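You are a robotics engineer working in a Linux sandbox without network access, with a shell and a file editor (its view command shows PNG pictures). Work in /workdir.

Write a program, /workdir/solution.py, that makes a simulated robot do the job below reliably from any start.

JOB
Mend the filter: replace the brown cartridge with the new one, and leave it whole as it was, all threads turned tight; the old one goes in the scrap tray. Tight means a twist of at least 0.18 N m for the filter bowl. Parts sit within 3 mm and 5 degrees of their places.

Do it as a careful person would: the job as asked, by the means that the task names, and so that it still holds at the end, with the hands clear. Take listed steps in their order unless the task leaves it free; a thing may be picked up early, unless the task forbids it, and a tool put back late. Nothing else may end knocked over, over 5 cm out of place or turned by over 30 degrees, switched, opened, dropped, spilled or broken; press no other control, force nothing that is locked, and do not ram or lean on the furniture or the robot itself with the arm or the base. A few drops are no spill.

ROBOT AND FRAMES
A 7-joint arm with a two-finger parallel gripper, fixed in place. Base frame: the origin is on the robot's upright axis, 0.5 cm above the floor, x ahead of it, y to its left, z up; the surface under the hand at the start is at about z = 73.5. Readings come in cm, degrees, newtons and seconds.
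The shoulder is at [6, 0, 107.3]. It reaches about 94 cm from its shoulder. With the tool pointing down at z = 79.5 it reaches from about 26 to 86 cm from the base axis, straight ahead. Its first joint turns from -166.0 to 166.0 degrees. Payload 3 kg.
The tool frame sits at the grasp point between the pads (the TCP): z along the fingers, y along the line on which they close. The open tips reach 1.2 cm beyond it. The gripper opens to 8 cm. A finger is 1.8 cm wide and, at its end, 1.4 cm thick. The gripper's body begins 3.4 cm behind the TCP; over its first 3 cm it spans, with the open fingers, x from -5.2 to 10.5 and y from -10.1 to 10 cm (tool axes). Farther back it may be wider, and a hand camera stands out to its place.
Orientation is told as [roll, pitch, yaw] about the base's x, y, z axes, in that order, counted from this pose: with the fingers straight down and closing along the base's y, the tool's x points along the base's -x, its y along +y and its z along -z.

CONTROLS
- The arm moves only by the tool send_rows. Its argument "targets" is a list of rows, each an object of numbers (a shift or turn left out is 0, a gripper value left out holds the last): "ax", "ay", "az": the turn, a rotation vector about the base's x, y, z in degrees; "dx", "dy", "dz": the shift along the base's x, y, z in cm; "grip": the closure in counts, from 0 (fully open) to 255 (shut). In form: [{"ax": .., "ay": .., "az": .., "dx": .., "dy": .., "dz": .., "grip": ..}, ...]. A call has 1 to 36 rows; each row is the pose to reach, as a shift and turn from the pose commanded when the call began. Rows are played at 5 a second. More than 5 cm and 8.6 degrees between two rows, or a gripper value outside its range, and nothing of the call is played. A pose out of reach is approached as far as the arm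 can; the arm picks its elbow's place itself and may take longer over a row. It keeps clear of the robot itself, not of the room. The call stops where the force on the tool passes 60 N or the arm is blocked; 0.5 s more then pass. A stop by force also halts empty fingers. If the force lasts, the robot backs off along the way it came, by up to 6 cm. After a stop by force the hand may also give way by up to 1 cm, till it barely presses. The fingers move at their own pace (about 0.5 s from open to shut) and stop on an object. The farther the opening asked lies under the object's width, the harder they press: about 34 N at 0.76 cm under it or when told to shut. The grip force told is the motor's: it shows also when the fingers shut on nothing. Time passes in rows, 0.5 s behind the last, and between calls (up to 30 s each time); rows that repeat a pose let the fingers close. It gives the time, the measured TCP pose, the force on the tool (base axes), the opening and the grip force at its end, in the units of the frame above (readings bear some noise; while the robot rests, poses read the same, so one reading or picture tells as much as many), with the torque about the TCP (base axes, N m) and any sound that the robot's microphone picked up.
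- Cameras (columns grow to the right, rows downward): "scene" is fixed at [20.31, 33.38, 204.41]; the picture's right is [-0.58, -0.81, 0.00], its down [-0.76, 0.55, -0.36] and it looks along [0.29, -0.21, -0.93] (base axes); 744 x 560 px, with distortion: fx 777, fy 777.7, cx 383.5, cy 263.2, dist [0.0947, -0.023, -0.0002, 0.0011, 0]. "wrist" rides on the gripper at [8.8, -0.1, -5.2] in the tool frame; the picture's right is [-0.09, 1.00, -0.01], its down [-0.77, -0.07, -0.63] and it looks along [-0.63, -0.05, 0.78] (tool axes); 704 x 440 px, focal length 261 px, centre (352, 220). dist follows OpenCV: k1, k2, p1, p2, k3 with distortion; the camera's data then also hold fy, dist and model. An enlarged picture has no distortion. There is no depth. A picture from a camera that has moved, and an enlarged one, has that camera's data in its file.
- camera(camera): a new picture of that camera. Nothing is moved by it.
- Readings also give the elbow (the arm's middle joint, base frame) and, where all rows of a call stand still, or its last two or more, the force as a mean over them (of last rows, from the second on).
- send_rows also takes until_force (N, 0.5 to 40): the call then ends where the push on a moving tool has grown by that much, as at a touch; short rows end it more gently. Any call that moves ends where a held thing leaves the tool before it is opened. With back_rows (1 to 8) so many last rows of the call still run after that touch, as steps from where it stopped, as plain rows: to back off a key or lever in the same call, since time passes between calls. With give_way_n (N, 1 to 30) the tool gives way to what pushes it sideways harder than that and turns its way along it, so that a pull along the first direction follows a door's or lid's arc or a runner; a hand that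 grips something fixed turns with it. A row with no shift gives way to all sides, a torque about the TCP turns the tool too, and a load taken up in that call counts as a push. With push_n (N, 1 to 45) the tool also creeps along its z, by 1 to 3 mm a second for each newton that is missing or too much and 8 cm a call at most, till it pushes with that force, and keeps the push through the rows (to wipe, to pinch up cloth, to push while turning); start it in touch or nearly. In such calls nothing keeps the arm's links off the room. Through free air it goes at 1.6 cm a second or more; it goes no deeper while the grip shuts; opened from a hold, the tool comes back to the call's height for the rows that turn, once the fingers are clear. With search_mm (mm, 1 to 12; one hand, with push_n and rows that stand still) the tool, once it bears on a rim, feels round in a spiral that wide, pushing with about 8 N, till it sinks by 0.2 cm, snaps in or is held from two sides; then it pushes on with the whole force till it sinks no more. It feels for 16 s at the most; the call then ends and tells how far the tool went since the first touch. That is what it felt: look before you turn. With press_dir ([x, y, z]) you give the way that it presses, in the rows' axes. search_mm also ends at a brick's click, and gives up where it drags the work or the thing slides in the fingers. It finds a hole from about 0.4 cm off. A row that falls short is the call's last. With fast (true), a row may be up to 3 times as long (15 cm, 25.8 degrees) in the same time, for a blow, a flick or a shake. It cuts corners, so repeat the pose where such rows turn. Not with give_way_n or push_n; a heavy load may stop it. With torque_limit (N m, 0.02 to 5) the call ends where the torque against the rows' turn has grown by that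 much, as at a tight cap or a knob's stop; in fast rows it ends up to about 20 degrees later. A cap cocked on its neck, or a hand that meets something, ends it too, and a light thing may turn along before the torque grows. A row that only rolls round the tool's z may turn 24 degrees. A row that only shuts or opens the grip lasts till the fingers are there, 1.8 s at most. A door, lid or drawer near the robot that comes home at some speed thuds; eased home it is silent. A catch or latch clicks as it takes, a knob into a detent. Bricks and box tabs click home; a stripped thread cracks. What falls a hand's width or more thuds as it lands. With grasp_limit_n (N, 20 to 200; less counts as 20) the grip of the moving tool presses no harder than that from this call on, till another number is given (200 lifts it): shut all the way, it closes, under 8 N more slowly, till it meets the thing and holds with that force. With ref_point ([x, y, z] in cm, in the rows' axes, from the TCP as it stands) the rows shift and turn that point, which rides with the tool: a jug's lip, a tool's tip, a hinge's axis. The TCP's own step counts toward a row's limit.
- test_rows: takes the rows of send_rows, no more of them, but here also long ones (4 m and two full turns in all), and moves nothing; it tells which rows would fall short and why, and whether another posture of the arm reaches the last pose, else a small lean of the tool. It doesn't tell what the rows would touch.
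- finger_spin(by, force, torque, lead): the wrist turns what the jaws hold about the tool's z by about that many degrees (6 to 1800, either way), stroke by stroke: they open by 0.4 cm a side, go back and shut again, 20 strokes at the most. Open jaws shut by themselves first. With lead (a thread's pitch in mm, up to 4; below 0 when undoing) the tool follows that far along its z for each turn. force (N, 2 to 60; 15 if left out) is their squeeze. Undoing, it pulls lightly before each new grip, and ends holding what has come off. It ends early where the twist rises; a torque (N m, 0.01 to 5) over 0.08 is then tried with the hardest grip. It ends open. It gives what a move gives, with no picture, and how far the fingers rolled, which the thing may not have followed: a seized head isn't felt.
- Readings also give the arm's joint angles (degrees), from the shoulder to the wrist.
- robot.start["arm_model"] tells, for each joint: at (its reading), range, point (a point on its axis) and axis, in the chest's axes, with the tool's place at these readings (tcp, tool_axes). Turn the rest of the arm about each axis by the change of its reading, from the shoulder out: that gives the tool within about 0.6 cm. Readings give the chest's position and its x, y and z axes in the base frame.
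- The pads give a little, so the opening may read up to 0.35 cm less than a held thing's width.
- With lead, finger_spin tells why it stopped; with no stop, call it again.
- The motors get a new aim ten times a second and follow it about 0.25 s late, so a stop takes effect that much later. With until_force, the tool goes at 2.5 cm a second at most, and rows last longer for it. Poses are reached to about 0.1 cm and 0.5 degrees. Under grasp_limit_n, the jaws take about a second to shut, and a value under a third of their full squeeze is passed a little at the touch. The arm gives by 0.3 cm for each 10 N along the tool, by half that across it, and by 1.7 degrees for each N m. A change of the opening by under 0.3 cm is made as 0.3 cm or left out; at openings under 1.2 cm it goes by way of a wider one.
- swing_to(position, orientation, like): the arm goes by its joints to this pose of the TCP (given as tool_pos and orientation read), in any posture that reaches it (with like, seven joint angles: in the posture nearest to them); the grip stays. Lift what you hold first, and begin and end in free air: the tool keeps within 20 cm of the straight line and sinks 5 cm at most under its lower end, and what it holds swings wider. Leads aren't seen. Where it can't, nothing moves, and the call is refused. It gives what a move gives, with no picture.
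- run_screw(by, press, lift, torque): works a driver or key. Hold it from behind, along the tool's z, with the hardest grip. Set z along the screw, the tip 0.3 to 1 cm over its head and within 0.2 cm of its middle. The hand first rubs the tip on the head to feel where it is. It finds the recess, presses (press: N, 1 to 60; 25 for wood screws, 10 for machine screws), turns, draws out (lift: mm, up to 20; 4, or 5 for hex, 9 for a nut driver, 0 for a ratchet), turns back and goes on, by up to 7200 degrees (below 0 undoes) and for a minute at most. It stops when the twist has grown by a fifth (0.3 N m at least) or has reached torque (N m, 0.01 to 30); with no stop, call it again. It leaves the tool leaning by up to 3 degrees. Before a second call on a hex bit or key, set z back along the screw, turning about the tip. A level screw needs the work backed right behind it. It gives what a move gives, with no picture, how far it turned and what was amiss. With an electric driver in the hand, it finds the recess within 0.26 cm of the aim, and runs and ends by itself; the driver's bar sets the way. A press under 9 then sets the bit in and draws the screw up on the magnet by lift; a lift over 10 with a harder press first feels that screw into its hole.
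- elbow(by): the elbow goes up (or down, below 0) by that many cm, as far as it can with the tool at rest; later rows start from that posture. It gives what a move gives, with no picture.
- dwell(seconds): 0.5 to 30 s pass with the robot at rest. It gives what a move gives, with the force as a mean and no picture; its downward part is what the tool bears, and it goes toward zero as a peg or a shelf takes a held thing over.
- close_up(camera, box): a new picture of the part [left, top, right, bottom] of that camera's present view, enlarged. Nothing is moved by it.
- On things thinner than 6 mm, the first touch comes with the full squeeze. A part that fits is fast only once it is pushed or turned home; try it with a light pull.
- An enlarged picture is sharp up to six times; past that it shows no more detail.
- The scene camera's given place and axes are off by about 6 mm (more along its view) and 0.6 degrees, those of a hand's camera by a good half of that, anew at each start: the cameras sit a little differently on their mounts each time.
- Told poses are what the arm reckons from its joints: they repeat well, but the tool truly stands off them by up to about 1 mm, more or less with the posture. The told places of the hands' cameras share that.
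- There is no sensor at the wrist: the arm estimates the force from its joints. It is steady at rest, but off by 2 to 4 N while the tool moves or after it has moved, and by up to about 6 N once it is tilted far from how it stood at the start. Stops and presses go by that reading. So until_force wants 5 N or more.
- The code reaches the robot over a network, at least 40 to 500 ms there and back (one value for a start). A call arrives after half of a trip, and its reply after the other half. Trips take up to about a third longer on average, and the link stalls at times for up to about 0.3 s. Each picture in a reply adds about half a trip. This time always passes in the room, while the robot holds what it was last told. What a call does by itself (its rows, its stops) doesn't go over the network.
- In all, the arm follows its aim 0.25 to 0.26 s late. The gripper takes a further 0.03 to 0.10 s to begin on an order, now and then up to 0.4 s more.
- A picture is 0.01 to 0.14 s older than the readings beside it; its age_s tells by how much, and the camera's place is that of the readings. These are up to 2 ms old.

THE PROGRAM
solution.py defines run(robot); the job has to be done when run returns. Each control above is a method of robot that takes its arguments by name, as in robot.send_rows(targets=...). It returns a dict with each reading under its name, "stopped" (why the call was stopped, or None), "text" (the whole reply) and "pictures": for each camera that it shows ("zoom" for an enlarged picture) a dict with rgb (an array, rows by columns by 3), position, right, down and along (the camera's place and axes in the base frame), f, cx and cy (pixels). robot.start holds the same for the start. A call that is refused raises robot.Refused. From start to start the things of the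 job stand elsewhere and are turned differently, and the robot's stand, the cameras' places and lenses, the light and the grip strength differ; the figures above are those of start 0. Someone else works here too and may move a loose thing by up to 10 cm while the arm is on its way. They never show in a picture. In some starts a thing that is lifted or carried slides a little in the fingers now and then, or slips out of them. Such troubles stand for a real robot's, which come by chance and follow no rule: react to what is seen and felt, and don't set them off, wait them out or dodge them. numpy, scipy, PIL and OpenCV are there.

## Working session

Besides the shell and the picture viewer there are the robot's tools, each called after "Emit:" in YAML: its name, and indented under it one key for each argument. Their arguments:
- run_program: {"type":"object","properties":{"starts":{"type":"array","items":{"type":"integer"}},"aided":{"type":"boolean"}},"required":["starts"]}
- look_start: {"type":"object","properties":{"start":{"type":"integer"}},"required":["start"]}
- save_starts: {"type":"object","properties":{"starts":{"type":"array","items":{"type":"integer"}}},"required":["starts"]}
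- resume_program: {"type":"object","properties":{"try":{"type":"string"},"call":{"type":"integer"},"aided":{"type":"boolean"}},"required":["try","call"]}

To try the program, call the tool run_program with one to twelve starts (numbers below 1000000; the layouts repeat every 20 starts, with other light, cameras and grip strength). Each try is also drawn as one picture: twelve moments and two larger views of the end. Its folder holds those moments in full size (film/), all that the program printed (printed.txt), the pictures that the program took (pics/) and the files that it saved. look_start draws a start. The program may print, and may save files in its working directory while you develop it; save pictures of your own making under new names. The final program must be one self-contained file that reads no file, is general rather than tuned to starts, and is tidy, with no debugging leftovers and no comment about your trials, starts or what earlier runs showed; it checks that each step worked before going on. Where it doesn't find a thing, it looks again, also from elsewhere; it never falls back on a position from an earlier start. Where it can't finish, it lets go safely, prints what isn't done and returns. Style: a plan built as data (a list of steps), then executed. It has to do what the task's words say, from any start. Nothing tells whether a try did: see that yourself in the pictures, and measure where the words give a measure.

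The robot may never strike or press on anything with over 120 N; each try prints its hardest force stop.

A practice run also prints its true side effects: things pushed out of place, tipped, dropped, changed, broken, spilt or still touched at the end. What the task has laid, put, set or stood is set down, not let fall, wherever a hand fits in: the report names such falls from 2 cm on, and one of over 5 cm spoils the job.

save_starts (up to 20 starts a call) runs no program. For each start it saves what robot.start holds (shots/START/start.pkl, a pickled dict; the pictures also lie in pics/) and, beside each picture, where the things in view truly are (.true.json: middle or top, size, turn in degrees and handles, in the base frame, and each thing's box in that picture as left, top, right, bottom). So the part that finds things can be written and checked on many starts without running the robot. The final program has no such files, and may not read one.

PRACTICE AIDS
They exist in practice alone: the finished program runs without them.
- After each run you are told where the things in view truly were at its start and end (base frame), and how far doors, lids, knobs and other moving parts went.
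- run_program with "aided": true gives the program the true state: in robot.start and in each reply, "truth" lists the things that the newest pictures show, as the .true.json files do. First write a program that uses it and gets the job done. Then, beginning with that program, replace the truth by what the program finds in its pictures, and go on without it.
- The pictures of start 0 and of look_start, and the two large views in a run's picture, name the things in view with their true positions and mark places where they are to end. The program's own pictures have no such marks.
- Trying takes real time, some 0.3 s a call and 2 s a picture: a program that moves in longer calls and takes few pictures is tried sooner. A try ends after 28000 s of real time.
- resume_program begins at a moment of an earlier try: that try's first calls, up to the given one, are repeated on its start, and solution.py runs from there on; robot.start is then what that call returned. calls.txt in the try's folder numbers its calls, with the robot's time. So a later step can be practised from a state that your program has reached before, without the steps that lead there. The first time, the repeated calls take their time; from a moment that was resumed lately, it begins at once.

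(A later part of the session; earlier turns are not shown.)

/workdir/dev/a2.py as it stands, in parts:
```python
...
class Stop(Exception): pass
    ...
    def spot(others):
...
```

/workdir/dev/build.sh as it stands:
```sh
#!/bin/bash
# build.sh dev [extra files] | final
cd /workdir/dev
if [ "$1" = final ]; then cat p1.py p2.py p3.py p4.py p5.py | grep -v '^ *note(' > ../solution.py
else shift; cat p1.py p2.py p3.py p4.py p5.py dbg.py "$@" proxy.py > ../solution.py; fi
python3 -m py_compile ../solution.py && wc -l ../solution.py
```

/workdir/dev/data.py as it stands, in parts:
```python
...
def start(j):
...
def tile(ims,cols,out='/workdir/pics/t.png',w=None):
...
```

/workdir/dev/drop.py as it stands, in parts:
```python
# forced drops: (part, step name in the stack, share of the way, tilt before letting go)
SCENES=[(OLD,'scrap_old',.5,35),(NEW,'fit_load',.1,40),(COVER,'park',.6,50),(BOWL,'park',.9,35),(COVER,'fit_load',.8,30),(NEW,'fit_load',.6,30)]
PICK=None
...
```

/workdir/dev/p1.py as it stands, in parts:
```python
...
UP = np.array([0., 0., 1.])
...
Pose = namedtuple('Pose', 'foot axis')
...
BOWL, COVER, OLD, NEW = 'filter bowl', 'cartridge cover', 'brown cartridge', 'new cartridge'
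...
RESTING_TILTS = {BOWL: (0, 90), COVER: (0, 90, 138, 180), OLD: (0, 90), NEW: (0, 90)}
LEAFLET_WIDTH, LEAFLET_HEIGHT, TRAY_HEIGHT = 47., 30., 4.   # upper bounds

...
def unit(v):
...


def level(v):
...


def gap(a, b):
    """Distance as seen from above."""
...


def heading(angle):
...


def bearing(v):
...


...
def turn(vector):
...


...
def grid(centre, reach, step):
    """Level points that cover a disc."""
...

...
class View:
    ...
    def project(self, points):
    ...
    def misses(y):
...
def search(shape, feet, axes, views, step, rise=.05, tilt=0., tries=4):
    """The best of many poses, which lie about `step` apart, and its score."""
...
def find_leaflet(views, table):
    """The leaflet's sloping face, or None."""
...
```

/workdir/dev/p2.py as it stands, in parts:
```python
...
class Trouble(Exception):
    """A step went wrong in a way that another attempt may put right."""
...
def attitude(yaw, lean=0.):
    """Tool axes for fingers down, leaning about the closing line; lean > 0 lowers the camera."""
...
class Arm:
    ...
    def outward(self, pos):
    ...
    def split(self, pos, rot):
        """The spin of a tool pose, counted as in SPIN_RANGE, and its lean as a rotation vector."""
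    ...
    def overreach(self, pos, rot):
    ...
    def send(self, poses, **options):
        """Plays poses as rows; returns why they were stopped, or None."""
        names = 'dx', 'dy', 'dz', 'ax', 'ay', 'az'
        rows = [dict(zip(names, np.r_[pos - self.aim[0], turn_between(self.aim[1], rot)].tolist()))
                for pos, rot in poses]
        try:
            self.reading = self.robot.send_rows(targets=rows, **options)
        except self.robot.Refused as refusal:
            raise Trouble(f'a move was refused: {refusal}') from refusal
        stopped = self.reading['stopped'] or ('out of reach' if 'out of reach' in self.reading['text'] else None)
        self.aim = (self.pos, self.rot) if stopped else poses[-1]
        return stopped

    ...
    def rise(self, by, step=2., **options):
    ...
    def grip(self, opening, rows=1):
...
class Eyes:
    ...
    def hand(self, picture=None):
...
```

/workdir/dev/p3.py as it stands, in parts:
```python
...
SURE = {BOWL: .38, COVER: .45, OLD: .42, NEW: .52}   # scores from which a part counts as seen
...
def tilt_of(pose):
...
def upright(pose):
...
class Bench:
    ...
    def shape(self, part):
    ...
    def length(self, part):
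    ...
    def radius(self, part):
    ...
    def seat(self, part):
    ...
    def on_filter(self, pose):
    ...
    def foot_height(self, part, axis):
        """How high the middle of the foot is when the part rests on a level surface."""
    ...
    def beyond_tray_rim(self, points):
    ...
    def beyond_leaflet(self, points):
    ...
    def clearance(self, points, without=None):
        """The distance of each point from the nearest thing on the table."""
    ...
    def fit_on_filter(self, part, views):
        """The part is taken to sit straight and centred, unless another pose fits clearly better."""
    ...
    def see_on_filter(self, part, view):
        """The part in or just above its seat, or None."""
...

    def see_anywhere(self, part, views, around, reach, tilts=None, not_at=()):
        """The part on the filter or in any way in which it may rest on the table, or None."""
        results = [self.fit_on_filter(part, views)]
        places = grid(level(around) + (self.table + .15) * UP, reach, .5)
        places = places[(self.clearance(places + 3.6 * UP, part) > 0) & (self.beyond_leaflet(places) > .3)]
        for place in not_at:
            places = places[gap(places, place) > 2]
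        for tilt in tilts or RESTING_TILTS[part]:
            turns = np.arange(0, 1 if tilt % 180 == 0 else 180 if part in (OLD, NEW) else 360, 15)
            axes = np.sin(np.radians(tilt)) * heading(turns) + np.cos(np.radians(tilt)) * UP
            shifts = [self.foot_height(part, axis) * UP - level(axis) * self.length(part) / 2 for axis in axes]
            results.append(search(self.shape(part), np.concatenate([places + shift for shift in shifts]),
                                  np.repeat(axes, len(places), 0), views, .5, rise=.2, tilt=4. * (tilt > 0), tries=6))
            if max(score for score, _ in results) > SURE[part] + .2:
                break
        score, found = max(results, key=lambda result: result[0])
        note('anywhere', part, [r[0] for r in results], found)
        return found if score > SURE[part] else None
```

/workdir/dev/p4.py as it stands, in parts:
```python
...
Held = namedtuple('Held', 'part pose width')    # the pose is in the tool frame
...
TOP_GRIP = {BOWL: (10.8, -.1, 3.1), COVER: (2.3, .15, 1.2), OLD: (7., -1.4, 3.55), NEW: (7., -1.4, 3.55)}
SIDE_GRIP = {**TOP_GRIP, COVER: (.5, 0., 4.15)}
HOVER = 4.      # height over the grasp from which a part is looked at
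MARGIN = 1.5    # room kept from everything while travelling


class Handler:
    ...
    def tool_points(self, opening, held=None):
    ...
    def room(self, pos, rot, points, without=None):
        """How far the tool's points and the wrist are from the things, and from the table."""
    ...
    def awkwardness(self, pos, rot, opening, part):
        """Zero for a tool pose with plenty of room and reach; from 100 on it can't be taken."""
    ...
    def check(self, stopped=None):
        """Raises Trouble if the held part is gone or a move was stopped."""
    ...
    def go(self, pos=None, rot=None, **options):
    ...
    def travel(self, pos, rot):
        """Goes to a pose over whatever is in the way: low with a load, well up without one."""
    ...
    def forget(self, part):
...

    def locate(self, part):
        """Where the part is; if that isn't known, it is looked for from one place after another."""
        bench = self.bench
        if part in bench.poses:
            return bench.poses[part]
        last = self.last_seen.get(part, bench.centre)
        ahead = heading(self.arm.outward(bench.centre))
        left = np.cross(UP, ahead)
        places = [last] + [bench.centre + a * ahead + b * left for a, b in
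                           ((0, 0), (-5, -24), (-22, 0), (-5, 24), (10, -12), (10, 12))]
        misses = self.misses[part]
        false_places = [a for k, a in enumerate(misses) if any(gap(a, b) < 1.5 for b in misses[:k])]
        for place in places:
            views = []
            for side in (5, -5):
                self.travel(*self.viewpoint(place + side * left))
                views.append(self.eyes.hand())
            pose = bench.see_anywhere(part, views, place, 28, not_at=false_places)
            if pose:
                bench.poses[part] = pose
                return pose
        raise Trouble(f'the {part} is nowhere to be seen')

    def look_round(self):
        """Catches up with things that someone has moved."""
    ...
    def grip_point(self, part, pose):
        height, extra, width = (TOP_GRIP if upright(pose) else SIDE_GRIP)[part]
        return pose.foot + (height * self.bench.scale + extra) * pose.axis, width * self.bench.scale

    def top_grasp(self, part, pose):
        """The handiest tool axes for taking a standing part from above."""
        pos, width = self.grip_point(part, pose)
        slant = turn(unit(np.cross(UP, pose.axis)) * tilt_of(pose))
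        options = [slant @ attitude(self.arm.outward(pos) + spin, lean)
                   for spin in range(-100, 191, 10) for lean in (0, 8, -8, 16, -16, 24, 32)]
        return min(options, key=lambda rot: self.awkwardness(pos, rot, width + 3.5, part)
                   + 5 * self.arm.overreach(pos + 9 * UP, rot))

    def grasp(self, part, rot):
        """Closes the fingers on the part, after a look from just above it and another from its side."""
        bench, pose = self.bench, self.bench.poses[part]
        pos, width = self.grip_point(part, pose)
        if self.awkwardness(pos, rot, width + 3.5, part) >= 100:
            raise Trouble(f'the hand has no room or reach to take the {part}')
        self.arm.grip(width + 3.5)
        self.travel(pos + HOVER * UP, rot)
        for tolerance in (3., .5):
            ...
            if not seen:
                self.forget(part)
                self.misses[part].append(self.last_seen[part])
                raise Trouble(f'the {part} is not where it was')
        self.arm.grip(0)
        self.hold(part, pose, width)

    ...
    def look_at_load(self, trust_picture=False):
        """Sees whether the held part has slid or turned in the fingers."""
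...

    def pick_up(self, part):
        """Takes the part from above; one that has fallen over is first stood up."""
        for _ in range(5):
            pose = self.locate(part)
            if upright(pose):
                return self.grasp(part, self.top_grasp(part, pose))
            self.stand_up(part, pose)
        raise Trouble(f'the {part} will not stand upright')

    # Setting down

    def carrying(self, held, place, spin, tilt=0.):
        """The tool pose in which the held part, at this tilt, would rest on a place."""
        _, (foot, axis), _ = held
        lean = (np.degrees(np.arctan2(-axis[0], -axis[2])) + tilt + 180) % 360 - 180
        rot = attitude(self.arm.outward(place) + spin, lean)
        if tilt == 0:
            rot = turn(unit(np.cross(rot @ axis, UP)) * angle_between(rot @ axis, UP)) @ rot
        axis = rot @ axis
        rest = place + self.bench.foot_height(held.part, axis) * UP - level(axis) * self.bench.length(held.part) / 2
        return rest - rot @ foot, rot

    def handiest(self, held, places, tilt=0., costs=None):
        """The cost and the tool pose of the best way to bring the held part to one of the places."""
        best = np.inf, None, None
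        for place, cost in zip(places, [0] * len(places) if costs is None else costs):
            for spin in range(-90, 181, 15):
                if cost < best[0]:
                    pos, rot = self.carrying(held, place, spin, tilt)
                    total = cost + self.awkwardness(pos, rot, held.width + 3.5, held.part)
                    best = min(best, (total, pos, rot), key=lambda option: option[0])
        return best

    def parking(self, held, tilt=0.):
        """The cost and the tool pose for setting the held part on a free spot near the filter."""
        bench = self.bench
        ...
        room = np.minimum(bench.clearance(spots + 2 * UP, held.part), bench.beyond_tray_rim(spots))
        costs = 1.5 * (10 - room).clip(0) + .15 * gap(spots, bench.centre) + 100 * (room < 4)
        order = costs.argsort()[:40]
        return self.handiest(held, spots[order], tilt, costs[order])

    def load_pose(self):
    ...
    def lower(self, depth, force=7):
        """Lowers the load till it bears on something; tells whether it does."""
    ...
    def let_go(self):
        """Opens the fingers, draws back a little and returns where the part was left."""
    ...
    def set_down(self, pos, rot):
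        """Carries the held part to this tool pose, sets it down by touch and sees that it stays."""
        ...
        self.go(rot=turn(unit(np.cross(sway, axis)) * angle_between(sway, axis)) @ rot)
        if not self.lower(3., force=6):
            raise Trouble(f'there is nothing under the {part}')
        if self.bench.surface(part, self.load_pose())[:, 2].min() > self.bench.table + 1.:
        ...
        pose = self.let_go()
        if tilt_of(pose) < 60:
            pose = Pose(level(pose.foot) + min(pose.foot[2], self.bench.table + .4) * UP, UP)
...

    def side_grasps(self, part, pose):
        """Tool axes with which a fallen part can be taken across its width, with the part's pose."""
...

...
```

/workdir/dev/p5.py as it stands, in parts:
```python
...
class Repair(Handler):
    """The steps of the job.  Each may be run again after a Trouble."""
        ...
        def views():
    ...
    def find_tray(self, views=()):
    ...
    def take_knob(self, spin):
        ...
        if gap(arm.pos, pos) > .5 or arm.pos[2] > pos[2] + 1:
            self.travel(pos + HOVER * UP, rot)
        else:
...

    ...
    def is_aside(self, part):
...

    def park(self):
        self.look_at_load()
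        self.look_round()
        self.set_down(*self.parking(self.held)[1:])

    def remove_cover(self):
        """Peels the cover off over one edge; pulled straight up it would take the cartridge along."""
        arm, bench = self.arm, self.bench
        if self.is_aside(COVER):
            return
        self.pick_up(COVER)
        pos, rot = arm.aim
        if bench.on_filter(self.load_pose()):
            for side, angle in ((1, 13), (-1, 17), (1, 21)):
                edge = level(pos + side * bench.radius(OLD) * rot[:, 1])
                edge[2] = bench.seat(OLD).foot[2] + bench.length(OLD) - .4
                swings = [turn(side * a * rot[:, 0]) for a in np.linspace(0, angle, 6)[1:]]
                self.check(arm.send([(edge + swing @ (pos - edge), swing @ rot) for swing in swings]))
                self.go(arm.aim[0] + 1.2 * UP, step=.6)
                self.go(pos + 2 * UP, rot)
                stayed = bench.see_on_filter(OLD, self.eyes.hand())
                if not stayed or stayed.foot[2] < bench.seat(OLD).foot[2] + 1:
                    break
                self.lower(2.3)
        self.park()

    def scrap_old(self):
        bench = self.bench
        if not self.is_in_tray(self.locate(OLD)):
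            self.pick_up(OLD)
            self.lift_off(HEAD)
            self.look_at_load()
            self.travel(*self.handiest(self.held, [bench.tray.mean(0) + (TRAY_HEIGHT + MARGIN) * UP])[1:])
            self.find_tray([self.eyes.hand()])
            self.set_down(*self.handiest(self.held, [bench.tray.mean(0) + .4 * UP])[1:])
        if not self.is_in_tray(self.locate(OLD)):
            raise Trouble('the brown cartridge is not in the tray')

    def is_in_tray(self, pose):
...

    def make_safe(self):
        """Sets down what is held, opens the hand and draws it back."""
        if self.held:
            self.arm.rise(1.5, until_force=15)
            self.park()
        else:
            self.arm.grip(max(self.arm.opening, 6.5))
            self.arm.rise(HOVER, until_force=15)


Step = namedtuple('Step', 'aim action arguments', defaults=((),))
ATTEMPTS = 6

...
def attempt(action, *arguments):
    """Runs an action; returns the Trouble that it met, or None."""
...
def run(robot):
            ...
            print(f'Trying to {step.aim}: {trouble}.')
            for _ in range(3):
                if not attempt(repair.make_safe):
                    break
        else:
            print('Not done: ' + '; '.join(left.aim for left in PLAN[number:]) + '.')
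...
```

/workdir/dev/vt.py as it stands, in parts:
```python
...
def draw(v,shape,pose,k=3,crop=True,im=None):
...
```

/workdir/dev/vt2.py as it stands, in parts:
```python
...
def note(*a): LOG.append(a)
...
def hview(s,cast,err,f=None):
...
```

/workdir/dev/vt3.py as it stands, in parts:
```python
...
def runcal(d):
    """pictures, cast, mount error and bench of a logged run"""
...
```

```bash
cd /workdir/dev && cat >> vt3.py <<'E'
exec(open('p4.py').read()); exec(open('p5.py').read())
class Fake:
    def __init__(s,j): s.start=start(j)[0]
def parse_pose(l):
    m=re.search(r'P\((\[.*?\]) t([\d.]+) b(-?\d+)\)',l); t=np.radians(float(m[2]))
    return Pose(np.array(ast.literal_eval(m[1])),np.sin(t)*heading(float(m[3]))+np.cos(t)*UP)
def world(d):
    """a Repair in the state at the end of a logged run"""
    S,cast,err,b=runcal(d); r=Repair(Fake(int(d.split('start')[-1])%40)); r.bench=b
    sv=[hview(x,cast,err) for x in S if x['cam']=='wrist' and x['tag'] and 'survey' in x['tag']][:3]
    b.leaflet=find_leaflet(sv,b.table); b.tray=next(t for t in (find_tray(v,b.table) for v in sv) if t is not None)
    for k in (B,C,O,N):
        t=S[-1]['T'][k]
        if t['tilt']<5: b.poses[k]=Pose(np.array(t['centre'])-UP*t['size'][2]/2,UP)
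    return r,S,cast,err
E
cat > t11.py <<'E'
from vt3 import *
ims=[]
for j,part in ((0,O),(13,O),(1,C),(10,C),(6,C),(2,N)):
    d=f'/workdir/runs/018_start{j}'; r,S,cast,err=world(d); b=r.bench
    l=[x for x in open(d+'/log.txt') if x.startswith('# anywhere '+part)][-1]; print(j,l.strip()); pose=parse_pose(l); b.poses[part]=pose
    s=[x for x in S if x['tag'] and 'locate' in x['tag']][-1 if j!=1 else 1]; v=hview(s,cast,err)
    im=draw(v,b.shape(part),pose,2,False); c=(v.project(pose.foot)*2).astype(int); im=np.pad(im,((250,250),(250,250),(0,0))); ims.append(im[c[1]:c[1]+500,c[0]:c[0]+500])
    pos,w=r.grip_point(part,pose); print('  leaflet %.1f tray %.1f filter %.1f'%(b.beyond_leaflet(pos),b.beyond_tray_rim(pos),gap(pos,b.centre)))
    for yaw in (0,180):
        print('  ',[(lean,int(r.awkwardness(pos,rot,w+3.5,part)),np.round(r.room(pos,rot,r.tool_points(w+3.5),part),1).tolist()) for lean in (-45,-20,0,20) for rot in [attitude(bearing(pose.axis)+yaw,lean)]])
tile(ims,3)
E
python3 t11.py
```

```text
0 # anywhere brown cartridge [0.0,0.43,0.81] P([65.34, 17.78, 74.85] t88.9 b11) err [0.46,-0.01,-0.38] tt90
  leaflet 10.1 tray 7.3 filter 13.9
   [(-45, 1000, [-1.8, -0.1]), (-20, 103, [2.4, -0.0]), (0, 103, [1.8, 0.2]), (20, 109, [0.6, -0.0])]
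   [(-45, 175, [-1.3, -0.1]), (-20, 112, [0.6, -0.0]), (0, 106, [1.8, 0.2]), (20, 137, [-0.3, -0.0])]
13 # anywhere brown cartridge [0.0,0.35,0.79] P([63.54, 0.94, 75.71] t89.0 b4) err [0.43,0.06,-0.32] tt90
  leaflet 7.8 tray 2.0 filter 15.2
   [(-45, 1000, [-2.8, 0.2]), (-20, 142, [-0.5, 0.2]), (0, 38, [-0.4, 0.4]), (20, 142, [-0.5, 0.2])]
   [(-45, 175, [-1.3, 0.2]), (-20, 145, [-0.5, 0.2]), (0, 41, [-0.4, 0.4]), (20, 199, [-2.1, 0.2])]
1 # anywhere cartridge cover [0.0,0.47,0.22,0.91] P([45.34, -27.71, 76.45] t135.4 b155) err [0.04,-0.05,-0.14] tt138
  leaflet 25.5 tray 24.3 filter 13.8
   [(-45, 198, [-2.0, 0.2]), (-20, 199, [-2.1, 0.3]), (0, 198, [-2.2, 0.5]), (20, 174, [-1.4, 0.3])]
   [(-45, 169, [-1.2, 0.2]), (-20, 176, [-1.5, 0.3]), (0, 176, [-1.6, 0.5]), (20, 180, [-1.7, 0.3])]
10 # anywhere cartridge cover [0.0,0.46,0.32,0.78] P([45.86, -19.5, 76.28] t135.8 b-135) err [0.09,-0.16,-0.34] tt138
  leaflet 25.8 tray 11.3 filter 14.5
   [(-45, 1000, [-1.8, -0.1]), (-20, 1000, [0.6, -0.0]), (0, 1000, [1.2, 0.2]), (20, 1000, [-0.0, -0.0])]
   [(-45, 139, [-0.3, -0.1]), (-20, 110, [0.6, -0.0]), (0, 138, [-0.4, 0.2]), (20, 202, [-2.3, -0.0])]
6 # anywhere cartridge cover [0.0,0.44,0.39,0.4,0.49] P([71.66, 17.07, 75.68] t178.7 b-174) err [-0.87,0.07,-0.27] tt0
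  leaflet 16.8 tray 21.0 filter 11.0
   [(-45, 186, [-1.7, -0.0]), (-20, 175, [-1.4, 0.0]), (0, 149, [-0.7, 0.3]), (20, 184, [-1.7, 0.0])]
   [(-45, 1000, [-1.7, -0.0]), (-20, 181, [-1.7, 0.0]), (0, 169, [-1.4, 0.3]), (20, 174, [-1.5, 0.0])]
2 # anywhere new cartridge [0.04,0.31,0.54] P([78.43, 42.93, 77.19] t93.1 b124) err [34.54,85.01,74.5] tt90
  leaflet 1.0 tray 24.7 filter 15.4
   [(-45, 1000, [-7.9, 0.6]), (-20, 1000, [-6.9, 0.6]), (0, 1000, [-6.2, 0.8]), (20, 1000, [-6.3, 0.6])]
   [(-45, 1000, [-7.2, 0.6]), (-20, 1000, [-6.3, 0.6]), (0, 1000, [-6.2, 0.8]), (20, 1000, [-6.9, 0.6])]
```

View /workdir/pics/t.png

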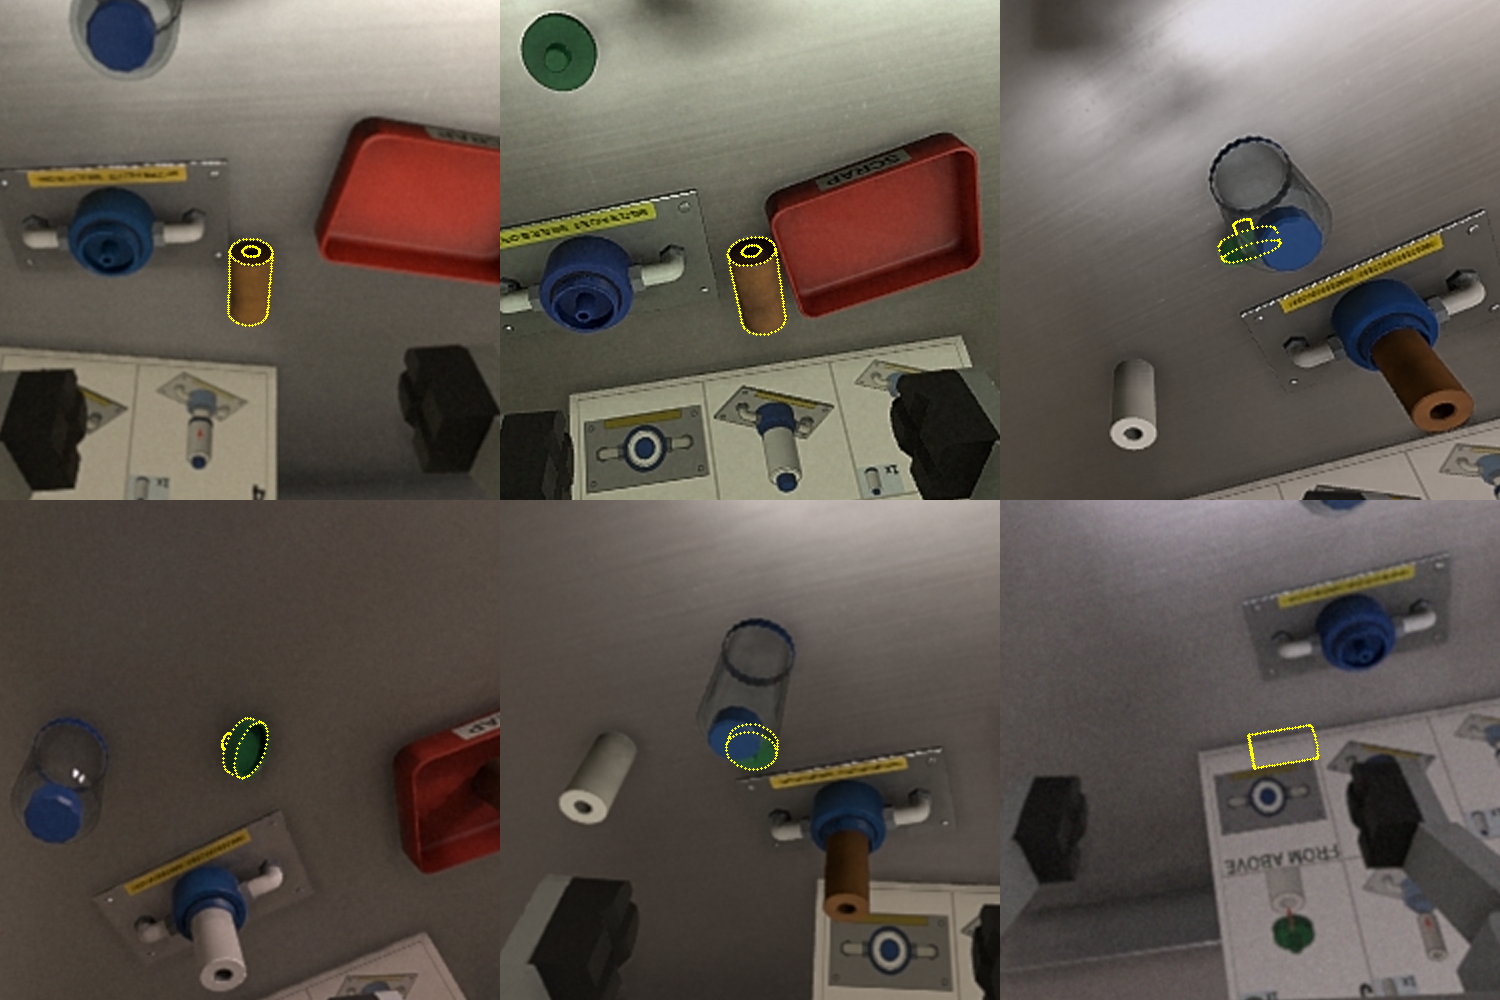

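```bash
cd /workdir/dev && grep -h '^# anywhere' ../runs/018_start{3,4,9,10}/log.txt | cut -c1-130 && python3 - <<'E'
def sub(f,a,b,n=1):
    s=open(f).read(); assert s.count(a)==n,(f,a,s.count(a)); open(f,'w').write(s.replace(a,b))
def span(f,a,b,new):
    s=open(f).read(); i=s.index(a); j=s.index(b,i) if b else len(s); open(f,'w').write(s[:i]+new+s[j:])
open('ed.py','w').write('''def sub(f,a,b,n=1):
    s=open(f).read(); assert s.count(a)==n,(f,a,s.count(a)); open(f,'w').write(s.replace(a,b))
def span(f,a,b,new):
    s=open(f).read(); i=s.index(a); j=s.index(b,i) if b else len(s); open(f,'w').write(s[:i]+new+s[j:])
''')
sub('p1.py','47., 30., 4.   # upper bounds','47., 30., 3.5')
sub('p2.py','''        self.aim = (self.pos, self.rot) if stopped else poses[-1]
''','''        astray = np.linalg.norm(self.pos - poses[-1][0]) > .5 + .03 * np.linalg.norm(self.reading['ft_force'])
        self.aim = (self.pos, self.rot) if stopped or astray else poses[-1]
        note('astray') if astray and not stopped else None
''')
span('p3.py','    def see_anywhere',None,'''    def see_anywhere(self, part, views, around, reach, tilts=None, not_at=()):
        """The part on the filter or in any way in which it may rest on the table, or None."""
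        results = [self.fit_on_filter(part, views)]
        places = grid(level(around) + (self.table + .1) * UP, reach, .5)
        places = places[(self.clearance(places + 3.6 * UP, part) > 0) & (self.beyond_leaflet(places) > .3)]
        for place in not_at:
            places = places[gap(places, place) > 2]
        for tilt in tilts or RESTING_TILTS[part]:
            turns = np.arange(0, 1 if tilt % 180 == 0 else 180 if part in (OLD, NEW) else 360, 15)
            axes = np.sin(np.radians(tilt)) * heading(turns) + np.cos(np.radians(tilt)) * UP
            shifts = [self.foot_height(part, axis) * UP - level(axis) * self.length(part) / 2 for axis in axes]
            score, found = search(self.shape(part), np.concatenate([places + shift for shift in shifts]),
                                  np.repeat(axes, len(places), 0), views, .5, rise=.2, tilt=4. * (tilt > 0), tries=6)
            results.append((score - .1 * (tilt > 0), found))
            if max(score for score, _ in results) > SURE[part] + .2:
                break
        score, found = max(results, key=lambda result: result[0])
        note('anywhere', part, [r[0] for r in results], found)
        return self.above_table(part, found, views[0]) if score > SURE[part] else None

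    def above_table(self, part, pose, view):
        """A pose that seems to dip into the table is drawn out of it along the line of sight."""
        depth = max(0., self.table + self.foot_height(part, pose.axis) - pose.foot[2])
        sight = view.eye - pose.foot
        return Pose(pose.foot + sight * depth / sight[2], pose.axis)
''')
sub('p4.py','''        return pose.foot + (height * self.bench.scale + extra) * pose.axis, width * self.bench.scale
''','''        pos = pose.foot + (height * self.bench.scale + extra) * pose.axis
        return pos if upright(pose) else pos + .5 * UP, width * self.bench.scale
''')
sub('p4.py','''    def handiest(self, held, places, tilt=0., costs=None):''','''    def handiest(self, held, places, tilt=0., costs=None, spins=SPINS):''')
sub('p4.py','for spin in range(-90, 181, 15):','for spin in spins:')
sub('p4.py','def parking(self, held, tilt=0.):','def parking(self, held, tilt=0., spins=SPINS):')
sub('p4.py','tilt, costs[order])','tilt, costs[order], spins)')
sub('p4.py','''MARGIN = 1.5    # room kept from everything while travelling
''','''MARGIN = 1.5    # room kept from everything while travelling
SPINS = range(-90, 181, 15)
''')
span('p4.py','    def side_grasps',None,'''    def park(self):
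        self.look_at_load()
        self.look_round()
        self.set_down(*self.parking(self.held)[1:])

    # Parts that have fallen over

    def side_grasps(self, part, pose):
        """Ways to take a fallen part across its width, leaning as far towards its top as there is room."""
        ends = [pose]
        if part in (OLD, NEW):
            ends.append(Pose(pose.foot + pose.axis * self.bench.length(part), -pose.axis))
        for end in ends:
            for yaw, sign in ((180, 1), (0, -1)):
                for lean in range(54, -46, -3):
                    rot = attitude(bearing(end.axis) + yaw, sign * lean)
                    cost = self.grasp_cost(part, end, rot)[0]
                    if cost < (20 if lean > 0 else 100):
                        yield cost, end, rot, sign
                        break

    def righting(self, part, pose):
        """The best grasp of a fallen part, and the tilt and spins at which to set it down.

        Where it can't be righted in one hold, it is laid crosswise on a free spot.
        """
        options = [(np.inf, pose, None, 0, SPINS)]
        for cost, end, rot, sign in self.side_grasps(part, pose):
            pos, width = self.grip_point(part, end)
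            held = Held(part, Pose((end.foot - pos) @ rot, end.axis @ rot), width)
            options.append((50 + cost / 2, end, rot, sign * tilt_of(end), (-90, 90)))
            for tilt in range(0, RIGHTS_ITSELF.get(part, 0) + 1, 2):
                if self.room(*self.carrying(held, self.bench.centre, 0, sign * tilt), self.tool_points(8))[1] > .3:
                    options.append((cost + tilt / 4 + self.parking(held, sign * tilt)[0] / 2,
                                    end, rot, sign * tilt, SPINS))
                    break
        return min(options, key=lambda option: option[0])
''')
span('p5.py','    def park(self):','    def remove_cover','')
sub('p4.py','''SIDE_GRIP = {**TOP_GRIP, COVER: (.5, 0., 4.15)}
''','''SIDE_GRIP = {**TOP_GRIP, BOWL: (10.8, -.3, 3.1), COVER: (.5, 0., 4.15)}
RIGHTS_ITSELF = {COVER: 62}     # tilt from which it settles upright when it is let go
''')
span('p4.py','    def top_grasp','        self.travel(pos + HOVER * UP, rot)','''    def grasp_cost(self, part, pose, rot):
        """The awkwardness of a grasp, and how wide the fingers may be opened for it."""
        pos, width = self.grip_point(part, pose)
        return min((self.awkwardness(pos, rot, width + play, part) + 2 * (3.5 - play), width + play)
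                   for play in (3.5, 1.2))

    def top_grasp(self, part, pose):
        """The cost and the tool axes of the handiest way to take a standing part from above."""
        pos = self.grip_point(part, pose)[0]
        slant = turn(unit(np.cross(UP, pose.axis)) * tilt_of(pose))
        options = [slant @ attitude(self.arm.outward(pos) + spin, lean)
                   for spin in range(-100, 191, 10) for lean in (0, 8, -8, 16, -16, 24, -32, 32)]
        return min(((self.grasp_cost(part, pose, rot)[0] + 5 * self.arm.overreach(pos + 9 * UP, rot), rot)
                    for rot in options), key=lambda option: option[0])

    def grasp(self, part, pose, rot):
        """Closes the fingers on the part, after a look from just above it and another from its side."""
        bench = self.bench
        pos, width = self.grip_point(part, pose)
        self.arm.grip(self.grasp_cost(part, pose, rot)[1])
''')
span('p4.py','''                self.forget(part)
                self.misses[part].append''','        self.arm.grip(0)\n        self.hold','''                self.doubt(part)
                raise Trouble(f'the {part} is not where it was')
''')
sub('p4.py','''    def locate(self, part):''','''    def doubt(self, part):
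        self.forget(part)
        self.misses[part].append(self.last_seen[part])

    def locate(self, part):''')
span('p4.py','    def pick_up','    # Setting down','''    def pick_up(self, part):
        """Takes the part from above; one that has fallen over is first stood up."""
        for _ in range(6):
            pose = self.locate(part)
            if upright(pose):
                cost, rot = self.top_grasp(part, pose)
                if cost < 100:
                    return self.grasp(part, pose, rot)
            else:
                cost, pose, rot, tilt, spins = self.righting(part, pose)
                note('righting', part, cost, pose, tilt)
                if cost < 100:
                    self.grasp(part, pose, rot)
                    self.go(self.arm.aim[0] + 2 * UP)
                    self.set_down(*self.parking(self.held, tilt, spins)[1:])
                    continue
            self.make_room(part)
        raise Trouble(f'the {part} will not stand upright')

    def make_room(self, part):
        """Moves the nearest other part that stands on the table further away."""
        bench = self.bench
        near = [(gap(pose.foot, bench.poses[part].foot), other) for other, pose in bench.poses.items()
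                if other not in (part, OLD) and upright(pose) and not bench.on_filter(pose)]
        for distance, other in sorted(near):
            cost, rot = self.top_grasp(other, bench.poses[other])
            if distance < 14 and cost < 100:
                self.grasp(other, bench.poses[other], rot)
                self.go(self.arm.aim[0] + 2 * UP)
                self.park()
                return self.forget(part)
        self.doubt(part)
        raise Trouble(f'the hand has no room or reach to take the {part}')

''')
sub('p4.py','''        if not self.lower(3., force=6):
''','''        if not (self.lower(3., force=6) or self.lower(2., force=6)):
''')
sub('p4.py','if tilt_of(pose) < 60:','if tilt_of(pose) < 70:')
sub('p4.py','costs = 1.5 * (10 - room).clip(0)','costs = .25 * (12 - room).clip(0) ** 2')
span('p5.py','    def remove_cover','    def scrap_old','''    def remove_cover(self):
        if self.is_aside(COVER):
            return
        self.pick_up(COVER)
        if self.bench.on_filter(self.load_pose()) and not any(map(self.peel_cover, (13, -17, 21))):
            self.let_go()
            raise Trouble('the cover does not part from the brown cartridge')
        self.park()

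    def peel_cover(self, angle):
        """Tips the cover off over one edge; pulled straight up it would take the cartridge along.

        Tells whether the cartridge is seen to have stayed; if not, the cover is put back.
        """
        arm, bench = self.arm, self.bench
        pos, rot = arm.aim
        edge = level(pos + np.sign(angle) * bench.radius(OLD) * rot[:, 1])
        edge[2] = bench.seat(OLD).foot[2] + bench.length(OLD) - .4
        swings = [turn(a * rot[:, 0]) for a in np.linspace(0, angle, 6)[1:]]
        self.check(arm.send([(edge + swing @ (pos - edge), swing @ rot) for swing in swings]))
        self.go(arm.aim[0] + 1.2 * UP, step=.6)
        self.go(pos + 2.6 * UP, rot)
        self.go(pos + 2.6 * UP - 3 * level(rot[:, 0]), until_force=10)
        stayed = bench.see_on_filter(OLD, self.eyes.hand())
        if not stayed:
            self.go(pos + 2.6 * UP)
            self.lower(2.9)
        return bool(stayed)

''')
span('p5.py','    def make_safe','\n\nStep =','''    def make_safe(self):
        """Sets down what is held, opens the hand and draws it back."""
        for _ in range(3):
            if self.held:
                self.arm.rise(1.5, until_force=15)
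                attempt(self.park)
        if self.held:
            self.lower(self.arm.pos[2] - self.bench.table)
            self.let_go()
        self.arm.grip(self.arm.opening + 1.5)
        self.arm.rise(HOVER, until_force=15)
''')
sub('p5.py','''            for _ in range(3):
                if not attempt(repair.make_safe):
                    break
''','''            attempt(repair.make_safe)
''')
sub('drop.py','''SCENES=[(OLD,'scrap_old',.5,35),(NEW,'fit_load',.1,40),(COVER,'park',.6,50),(BOWL,'park',.9,35),(COVER,'fit_load',.8,30),(NEW,'fit_load',.6,30)]''','''SCENES=[(OLD,'scrap_old',.5,35),(BOWL,'fit_load',.1,35),(COVER,'park',.6,50),(BOWL,'park',.9,35),(COVER,'fit_load',.8,30),(BOWL,'park',.9,35)]''')
E
cat > t11.py <<'E'
from vt3 import *
for j,part in ((0,O),(13,O),(1,C),(10,C),(3,N)):
    d=f'/workdir/runs/018_start{j}'; r,S,cast,err=world(d); b=r.bench
    l=[x for x in open(d+'/log.txt') if x.startswith('# anywhere '+part)][-1]; pose=parse_pose(l); pose.foot[2]=b.table+b.foot_height(part,pose.axis); b.poses[part]=pose
    t=time.time(); o=r.righting(part,pose); print(j,round(o[0],1),o[3:],r.arm.split(pose.foot,o[2]) if o[2] is not None else None,'%.1fs'%(time.time()-t))
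E
python3 t11.py
```

```text
# anywhere new cartridge [0.29,0.91] P([82.63, 7.25, 73.92] t0.0 b0) err [0.13,0.05,0.02] tt0
# anywhere new cartridge [0.05,0.31,0.68] P([93.42, -8.27, 76.49] t91.0 b70) err [-1.36,0.81,0.43] tt90
# anywhere new cartridge [0.31,0.71] P([74.01, 31.31, 74.1] t0.0 b0) err [0.01,-0.09,0.2] tt0
# anywhere new cartridge [0.01,0.28,0.83] P([71.53, 16.36, 75.85] t89.9 b112) err [0.56,-0.03,-0.24] tt94
# anywhere new cartridge [0.32,0.93] P([59.95, 27.17, 73.7] t0.0 b0) err [0.15,0.07,-0.15] tt0
# anywhere new cartridge [0.0,0.26,0.8] P([54.66, 26.37, 75.46] t88.9 b14) err [0.19,0.21,-0.27] tt90
# anywhere new cartridge [0.28,0.86] P([47.55, -48.55, 74.26] t0.0 b0) err [0.25,-0.35,-0.24] tt0
# anywhere brown cartridge [0.0,0.31,0.71] P([70.68, -20.06, 76.44] t94.0 b153) err [0.45,-0.22,-0.1] tt90
# anywhere cartridge cover [0.0,0.46,0.32,0.78] P([45.86, -19.5, 76.28] t135.8 b-135) err [0.09,-0.16,-0.34] tt138
0 23.0 (0, range(-90, 181, 15)) (np.float64(174.3175907867199), array([-3.43, 17.67,  0.  ])) 0.3s
13 26.0 (0, range(-90, 181, 15)) (np.float64(3.081156023769637), array([  1.05, -14.96,   0.  ])) 1.0s
1 inf (0, range(-90, 181, 15)) None 0.1s
10 69.5 (np.float64(135.80000000000004), (-90, 90)) (np.float64(71.0606859216276), array([ 0., -0.,  0.])) 0.0s
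3 inf (0, range(-90, 181, 15)) None 0.0s
```

```bash
cd /workdir/dev && ./build.sh dev drop.py
```

```text
1501 ../solution.py
```

Emit:
run_program:
  starts: [0,1,2,3,4,6,7,9,10,13]
  aided: true

```text
start 0: the program ran to its end; ended at 477 s after 297 calls; force stops 0; side effects: none; picture: runs/019_start0/film.png
truly, at the start (base frame, cm): new cartridge middle [70.5, -9.7, 77.0], turned -154.0 degrees; cartridge cover middle [64.8, 6.4, 84.6], turned -77.0 degrees; filter bowl middle [64.8, 6.4, 82.6], turned -77.0 degrees; brown cartridge middle [64.8, 6.4, 80.7], turned -77.0 degrees; scrap tray top [57.8, 31.0, 73.9], turned -89.0 degrees
truly, at the end (base frame, cm): new cartridge middle [64.8, 6.4, 80.7], turned -139.0 degrees; cartridge cover middle [64.8, 6.4, 84.6], turned -68.0 degrees; filter bowl middle [64.8, 6.4, 82.6], turned -158.0 degrees; brown cartridge middle [58.0, 31.3, 77.4], turned 20.0 degrees; scrap tray top [57.8, 31.0, 73.9], turned -89.0 degrees; scrap tray middle [57.8, 31.0, 75.2], turned -89.0 degrees
SCENE ('brown cartridge', 'scrap_old', 0.5, 35)
Trying to put the brown cartridge in the scrap tray: the brown cartridge slipped out of the fingers.
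Trying to put the brown cartridge in the scrap tray: the brown cartridge slipped out of the fingers.
The filter is mended.

start 1: the program ran to its end; ended at 448 s after 279 calls; force stops 0; side effects: none; picture: runs/019_start1/film.png
truly, at the start (base frame, cm): new cartridge middle [49.5, -44.3, 78.1], turned -69.0 degrees; cartridge cover middle [58.4, -24.1, 86.2], turned -104.0 degrees; filter bowl middle [58.4, -24.1, 84.2], turned -104.0 degrees; brown cartridge middle [58.4, -24.1, 82.1], turned -104.0 degrees; scrap tray top [61.7, 0.4, 74.8], turned -117.0 degrees
truly, at the end (base frame, cm): new cartridge middle [58.4, -24.1, 82.1], turned -78.0 degrees; cartridge cover middle [58.4, -24.1, 86.2], turned -89.0 degrees; filter bowl middle [58.4, -24.1, 84.2], turned -56.0 degrees; brown cartridge middle [62.3, 0.6, 78.5], turned 155.0 degrees; scrap tray top [61.7, 0.4, 74.8], turned -117.0 degrees; scrap tray middle [61.7, 0.4, 76.2], turned -117.0 degrees
SCENE ('cartridge cover', 'park', 0.6, 50)
Trying to take the cover off and stand it aside: the cartridge cover slipped out of the fingers.
Trying to put the brown cartridge in the scrap tray: the brown cartridge slipped out of the fingers.
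Trying to put the cover back on: the cartridge cover is not where it was.
The filter is mended.

start 2: the program ran to its end; ended at 389 s after 251 calls; force stops 0; side effects: none; picture: runs/019_start2/film.png
truly, at the start (base frame, cm): new cartridge middle [67.5, 19.5, 78.2], turned -11.0 degrees; cartridge cover middle [60.3, 43.8, 85.8], turned -50.0 degrees; filter bowl middle [60.3, 43.8, 83.9], turned -50.0 degrees; brown cartridge middle [60.3, 43.8, 81.9], turned -50.0 degrees; scrap tray top [43.0, 61.1, 75.1], turned -59.0 degrees
truly, at the end (base frame, cm): new cartridge middle [60.3, 43.8, 81.9], turned 9.0 degrees; cartridge cover middle [60.3, 43.8, 85.8], turned -26.0 degrees; filter bowl middle [49.9, 27.9, 77.3], turned -13.0 degrees; brown cartridge middle [43.1, 61.4, 78.6], turned -30.0 degrees; scrap tray top [43.0, 61.1, 75.1], turned -59.0 degrees; scrap tray middle [43.0, 61.1, 76.5], turned -59.0 degrees
SCENE ('filter bowl', 'park', 0.9, 35)
Trying to unscrew the bowl and stand it aside: the filter bowl slipped out of the fingers.
Trying to put the cover back on: the cartridge cover is not where it was.
Trying to put the bowl back on: the fingers missed the filter bowl.
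Trying to put the bowl back on: the fingers missed the filter bowl.
Trying to put the bowl back on: the fingers missed the filter bowl.
Trying to put the bowl back on: the fingers missed the filter bowl.
Trying to put the bowl back on: the fingers missed the filter bowl.
Trying to put the bowl back on: the fingers missed the filter bowl.
Not done: put the bowl back on; screw the bowl tight; move the hand clear.

start 3: the program ran to its end; ended at 485 s after 271 calls; force stops 0; side effects: none; picture: runs/019_start3/film.png
truly, at the start (base frame, cm): new cartridge middle [82.5, 7.2, 77.9], turned -119.0 degrees; cartridge cover middle [74.5, 24.0, 86.7], turned -55.0 degrees; filter bowl middle [74.5, 24.0, 84.4], turned -55.0 degrees; brown cartridge middle [74.5, 24.0, 82.2], turned -55.0 degrees; scrap tray top [62.8, 42.9, 74.3], turned -39.0 degrees
truly, at the end (base frame, cm): new cartridge middle [74.4, 24.0, 82.2], turned -105.0 degrees; cartridge cover middle [74.4, 23.9, 86.7], turned -65.0 degrees; filter bowl middle [74.5, 24.0, 84.4], turned -17.0 degrees; brown cartridge middle [62.9, 43.0, 78.3], turned -38.0 degrees; scrap tray top [62.8, 42.9, 74.3], turned -39.0 degrees; scrap tray middle [62.8, 42.9, 75.6], turned -39.0 degrees; leaflet middle [94.3, 33.4, 87.1], turned -59.0 degrees
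SCENE ('filter bowl', 'park', 0.9, 35)
Trying to unscrew the bowl and stand it aside: the filter bowl slipped out of the fingers.
The filter is mended.

start 4: the program ran to its end; ended at 387 s after 228 calls; force stops 0; side effects: none; picture: runs/019_start4/film.png
truly, at the start (base frame, cm): new cartridge middle [74.0, 31.4, 77.7], turned 158.0 degrees; cartridge cover middle [62.8, 30.8, 86.0], turned -58.0 degrees; filter bowl middle [62.8, 30.8, 83.8], turned -58.0 degrees; brown cartridge middle [62.8, 30.8, 81.7], turned -58.0 degrees; scrap tray top [51.8, 51.1, 74.3], turned -56.0 degrees
truly, at the end (base frame, cm): new cartridge middle [74.0, 31.4, 77.7], turned 158.0 degrees; cartridge cover middle [62.8, 30.8, 86.0], turned -58.0 degrees; filter bowl middle [75.8, 11.3, 76.7], turned 159.0 degrees; brown cartridge middle [62.8, 30.8, 81.7], turned -58.0 degrees; scrap tray top [51.8, 51.1, 74.3], turned -56.0 degrees; scrap tray middle [51.8, 51.1, 75.7], turned -56.0 degrees
SCENE ('filter bowl', 'park', 0.9, 35)
Trying to unscrew the bowl and stand it aside: the filter bowl slipped out of the fingers.
Trying to unscrew the bowl and stand it aside: the filter bowl is nowhere to be seen.
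Trying to unscrew the bowl and stand it aside: the filter bowl is nowhere to be seen.
Trying to unscrew the bowl and stand it aside: the filter bowl is nowhere to be seen.
Trying to unscrew the bowl and stand it aside: the filter bowl is nowhere to be seen.
Trying to unscrew the bowl and stand it aside: the filter bowl is nowhere to be seen.
Not done: unscrew the bowl and stand it aside; take the cover off and stand it aside; put the brown cartridge in the scrap tray; put the new cartridge in; put the cover back on; put the bowl back on; screw the bowl tight; move the hand clear.

start 6: the program ran to its end; ended at 483 s after 286 calls; force stops 0; side effects: none; picture: runs/019_start6/film.png
truly, at the start (base frame, cm): new cartridge middle [77.7, 6.2, 77.1], turned 1.0 degrees; cartridge cover middle [75.8, 27.3, 84.7], turned -54.0 degrees; filter bowl middle [75.8, 27.3, 82.8], turned -54.0 degrees; brown cartridge middle [75.8, 27.3, 80.8], turned -54.0 degrees; scrap tray top [60.6, 45.0, 74.1], turned -55.0 degrees
truly, at the end (base frame, cm): new cartridge middle [75.7, 27.4, 80.8], turned -7.0 degrees; cartridge cover middle [67.7, 27.5, 75.0], turned 144.0 degrees; filter bowl middle [65.9, 12.5, 79.0], turned -2.0 degrees; brown cartridge middle [60.6, 45.0, 77.5], turned -36.0 degrees; scrap tray top [60.6, 45.0, 74.1], turned -55.0 degrees; scrap tray middle [60.6, 45.0, 75.4], turned -55.0 degrees
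SCENE ('cartridge cover', 'park', 0.6, 50)
Trying to take the cover off and stand it aside: the cartridge cover slipped out of the fingers.
Trying to put the new cartridge in: the new cartridge is not where it was.
Trying to put the cover back on: the hand has no room or reach to take the cartridge cover.
Trying to put the cover back on: the hand has no room or reach to take the cartridge cover.
Trying to put the cover back on: the cartridge cover is nowhere to be seen.
Trying to put the cover back on: the cartridge cover is nowhere to be seen.
Trying to put the cover back on: the cartridge cover is nowhere to be seen.
Trying to put the cover back on: the cartridge cover is nowhere to be seen.
Not done: put the cover back on; put the bowl back on; screw the bowl tight; move the hand clear.

start 7: the program ran to its end; ended at 421 s after 238 calls; force stops 0; side effects: none; picture: runs/019_start7/film.png
truly, at the start (base frame, cm): new cartridge middle [74.3, -1.4, 78.1], turned -101.0 degrees; cartridge cover middle [62.6, -3.6, 85.9], turned -90.0 degrees; filter bowl middle [62.6, -3.6, 83.9], turned -90.0 degrees; brown cartridge middle [62.6, -3.6, 81.9], turned -90.0 degrees; scrap tray top [63.4, 21.7, 74.9], turned -109.0 degrees; scrap tray middle [63.4, 21.7, 76.3], turned -109.0 degrees
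truly, at the end (base frame, cm): new cartridge middle [62.6, -3.7, 81.9], turned -104.0 degrees; cartridge cover middle [62.6, -3.7, 85.9], turned -82.0 degrees; filter bowl middle [62.6, -3.6, 83.9], turned -16.0 degrees; brown cartridge middle [64.0, 22.0, 78.5], turned -80.0 degrees; scrap tray top [63.4, 21.7, 74.9], turned -109.0 degrees; scrap tray middle [63.4, 21.7, 76.3], turned -109.0 degrees
SCENE ('cartridge cover', 'park', 0.6, 50)
Trying to take the cover off and stand it aside: the cartridge cover slipped out of the fingers.
The filter is mended.

start 9: the program ran to its end; ended at 489 s after 300 calls; force stops 0; side effects: none; picture: runs/019_start9/film.png
truly, at the start (base frame, cm): new cartridge middle [59.8, 27.1, 77.5], turned 118.0 degrees; cartridge cover middle [53.2, 42.0, 85.6], turned -46.0 degrees; filter bowl middle [53.2, 42.0, 83.5], turned -46.0 degrees; brown cartridge middle [53.2, 42.0, 81.5], turned -46.0 degrees; scrap tray top [35.9, 57.3, 74.2], turned -41.0 degrees; scrap tray middle [35.9, 57.3, 75.6], turned -41.0 degrees
truly, at the end (base frame, cm): new cartridge middle [53.2, 42.0, 81.5], turned 132.0 degrees; cartridge cover middle [53.2, 42.0, 85.6], turned -21.0 degrees; filter bowl middle [43.4, 36.7, 76.7], turned -175.0 degrees; brown cartridge middle [36.1, 57.7, 77.9], turned -11.0 degrees; scrap tray top [35.9, 57.3, 74.2], turned -41.0 degrees; scrap tray middle [35.9, 57.3, 75.6], turned -41.0 degrees; leaflet middle [70.5, 59.9, 88.1], turned -29.0 degrees
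SCENE ('filter bowl', 'fit_load', 0.1, 35)
Trying to put the bowl back on: the filter bowl slipped out of the fingers.
Trying to put the bowl back on: the hand has no room or reach to take the filter bowl.
Trying to put the bowl back on: the hand has no room or reach to take the filter bowl.
Trying to put the bowl back on: the filter bowl is not where it was.
Trying to put the bowl back on: the filter bowl is not where it was.
Trying to put the bowl back on: the filter bowl is nowhere to be seen.
Not done: put the bowl back on; screw the bowl tight; move the hand clear.

start 10: the program ran to its end; ended at 620 s after 367 calls; force stops 0; side effects: none; picture: runs/019_start10/film.png
truly, at the start (base frame, cm): new cartridge middle [47.3, -48.2, 78.0], turned 79.0 degrees; cartridge cover middle [55.4, -30.3, 85.6], turned -101.0 degrees; filter bowl middle [55.4, -30.3, 83.6], turned -101.0 degrees; brown cartridge middle [55.4, -30.3, 81.7], turned -101.0 degrees; scrap tray top [61.0, -4.5, 74.9], turned -106.0 degrees; scrap tray middle [61.0, -4.5, 76.4], turned -106.0 degrees
truly, at the end (base frame, cm): new cartridge middle [55.5, -30.3, 81.7], turned -137.0 degrees; cartridge cover middle [55.5, -30.4, 85.6], turned 95.0 degrees; filter bowl middle [55.4, -30.3, 83.6], turned -100.0 degrees; brown cartridge middle [61.5, -4.5, 78.4], turned -74.0 degrees; scrap tray top [61.0, -4.5, 74.9], turned -106.0 degrees; scrap tray middle [61.0, -4.5, 76.4], turned -106.0 degrees
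SCENE ('cartridge cover', 'fit_load', 0.8, 30)
Trying to put the new cartridge in: the new cartridge slipped out of the fingers.
Trying to put the new cartridge in: the new cartridge slipped out of the fingers.
Trying to put the cover back on: the cartridge cover slipped out of the fingers.
The filter is mended.

start 13: the program ran to its end; ended at 378 s after 226 calls; force stops 0; side effects: fl scrap was pushed out of place; fl old was dropped, not set down; picture: runs/019_start13/film.png
truly, at the start (base frame, cm): new cartridge middle [53.9, -40.4, 78.0], turned 35.0 degrees; cartridge cover middle [63.8, -12.6, 86.3], turned -87.0 degrees; filter bowl middle [63.8, -12.6, 84.2], turned -87.0 degrees; brown cartridge middle [63.8, -12.6, 82.1], turned -87.0 degrees; scrap tray top [63.3, 9.6, 74.6], turned -74.0 degrees
truly, at the end (base frame, cm): new cartridge middle [63.8, -12.7, 82.1], turned 62.0 degrees; cartridge cover middle [63.8, -12.6, 86.3], turned -88.0 degrees; filter bowl middle [63.8, -12.6, 84.2], turned -101.0 degrees; brown cartridge middle [64.3, 5.8, 76.1], turned -105.0 degrees; scrap tray top [61.2, 16.4, 74.6], turned -101.0 degrees; scrap tray middle [61.2, 16.4, 75.9], turned -101.0 degrees
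SCENE ('brown cartridge', 'scrap_old', 0.5, 35)
Trying to put the brown cartridge in the scrap tray: the brown cartridge slipped out of the fingers.
The filter is mended.
```

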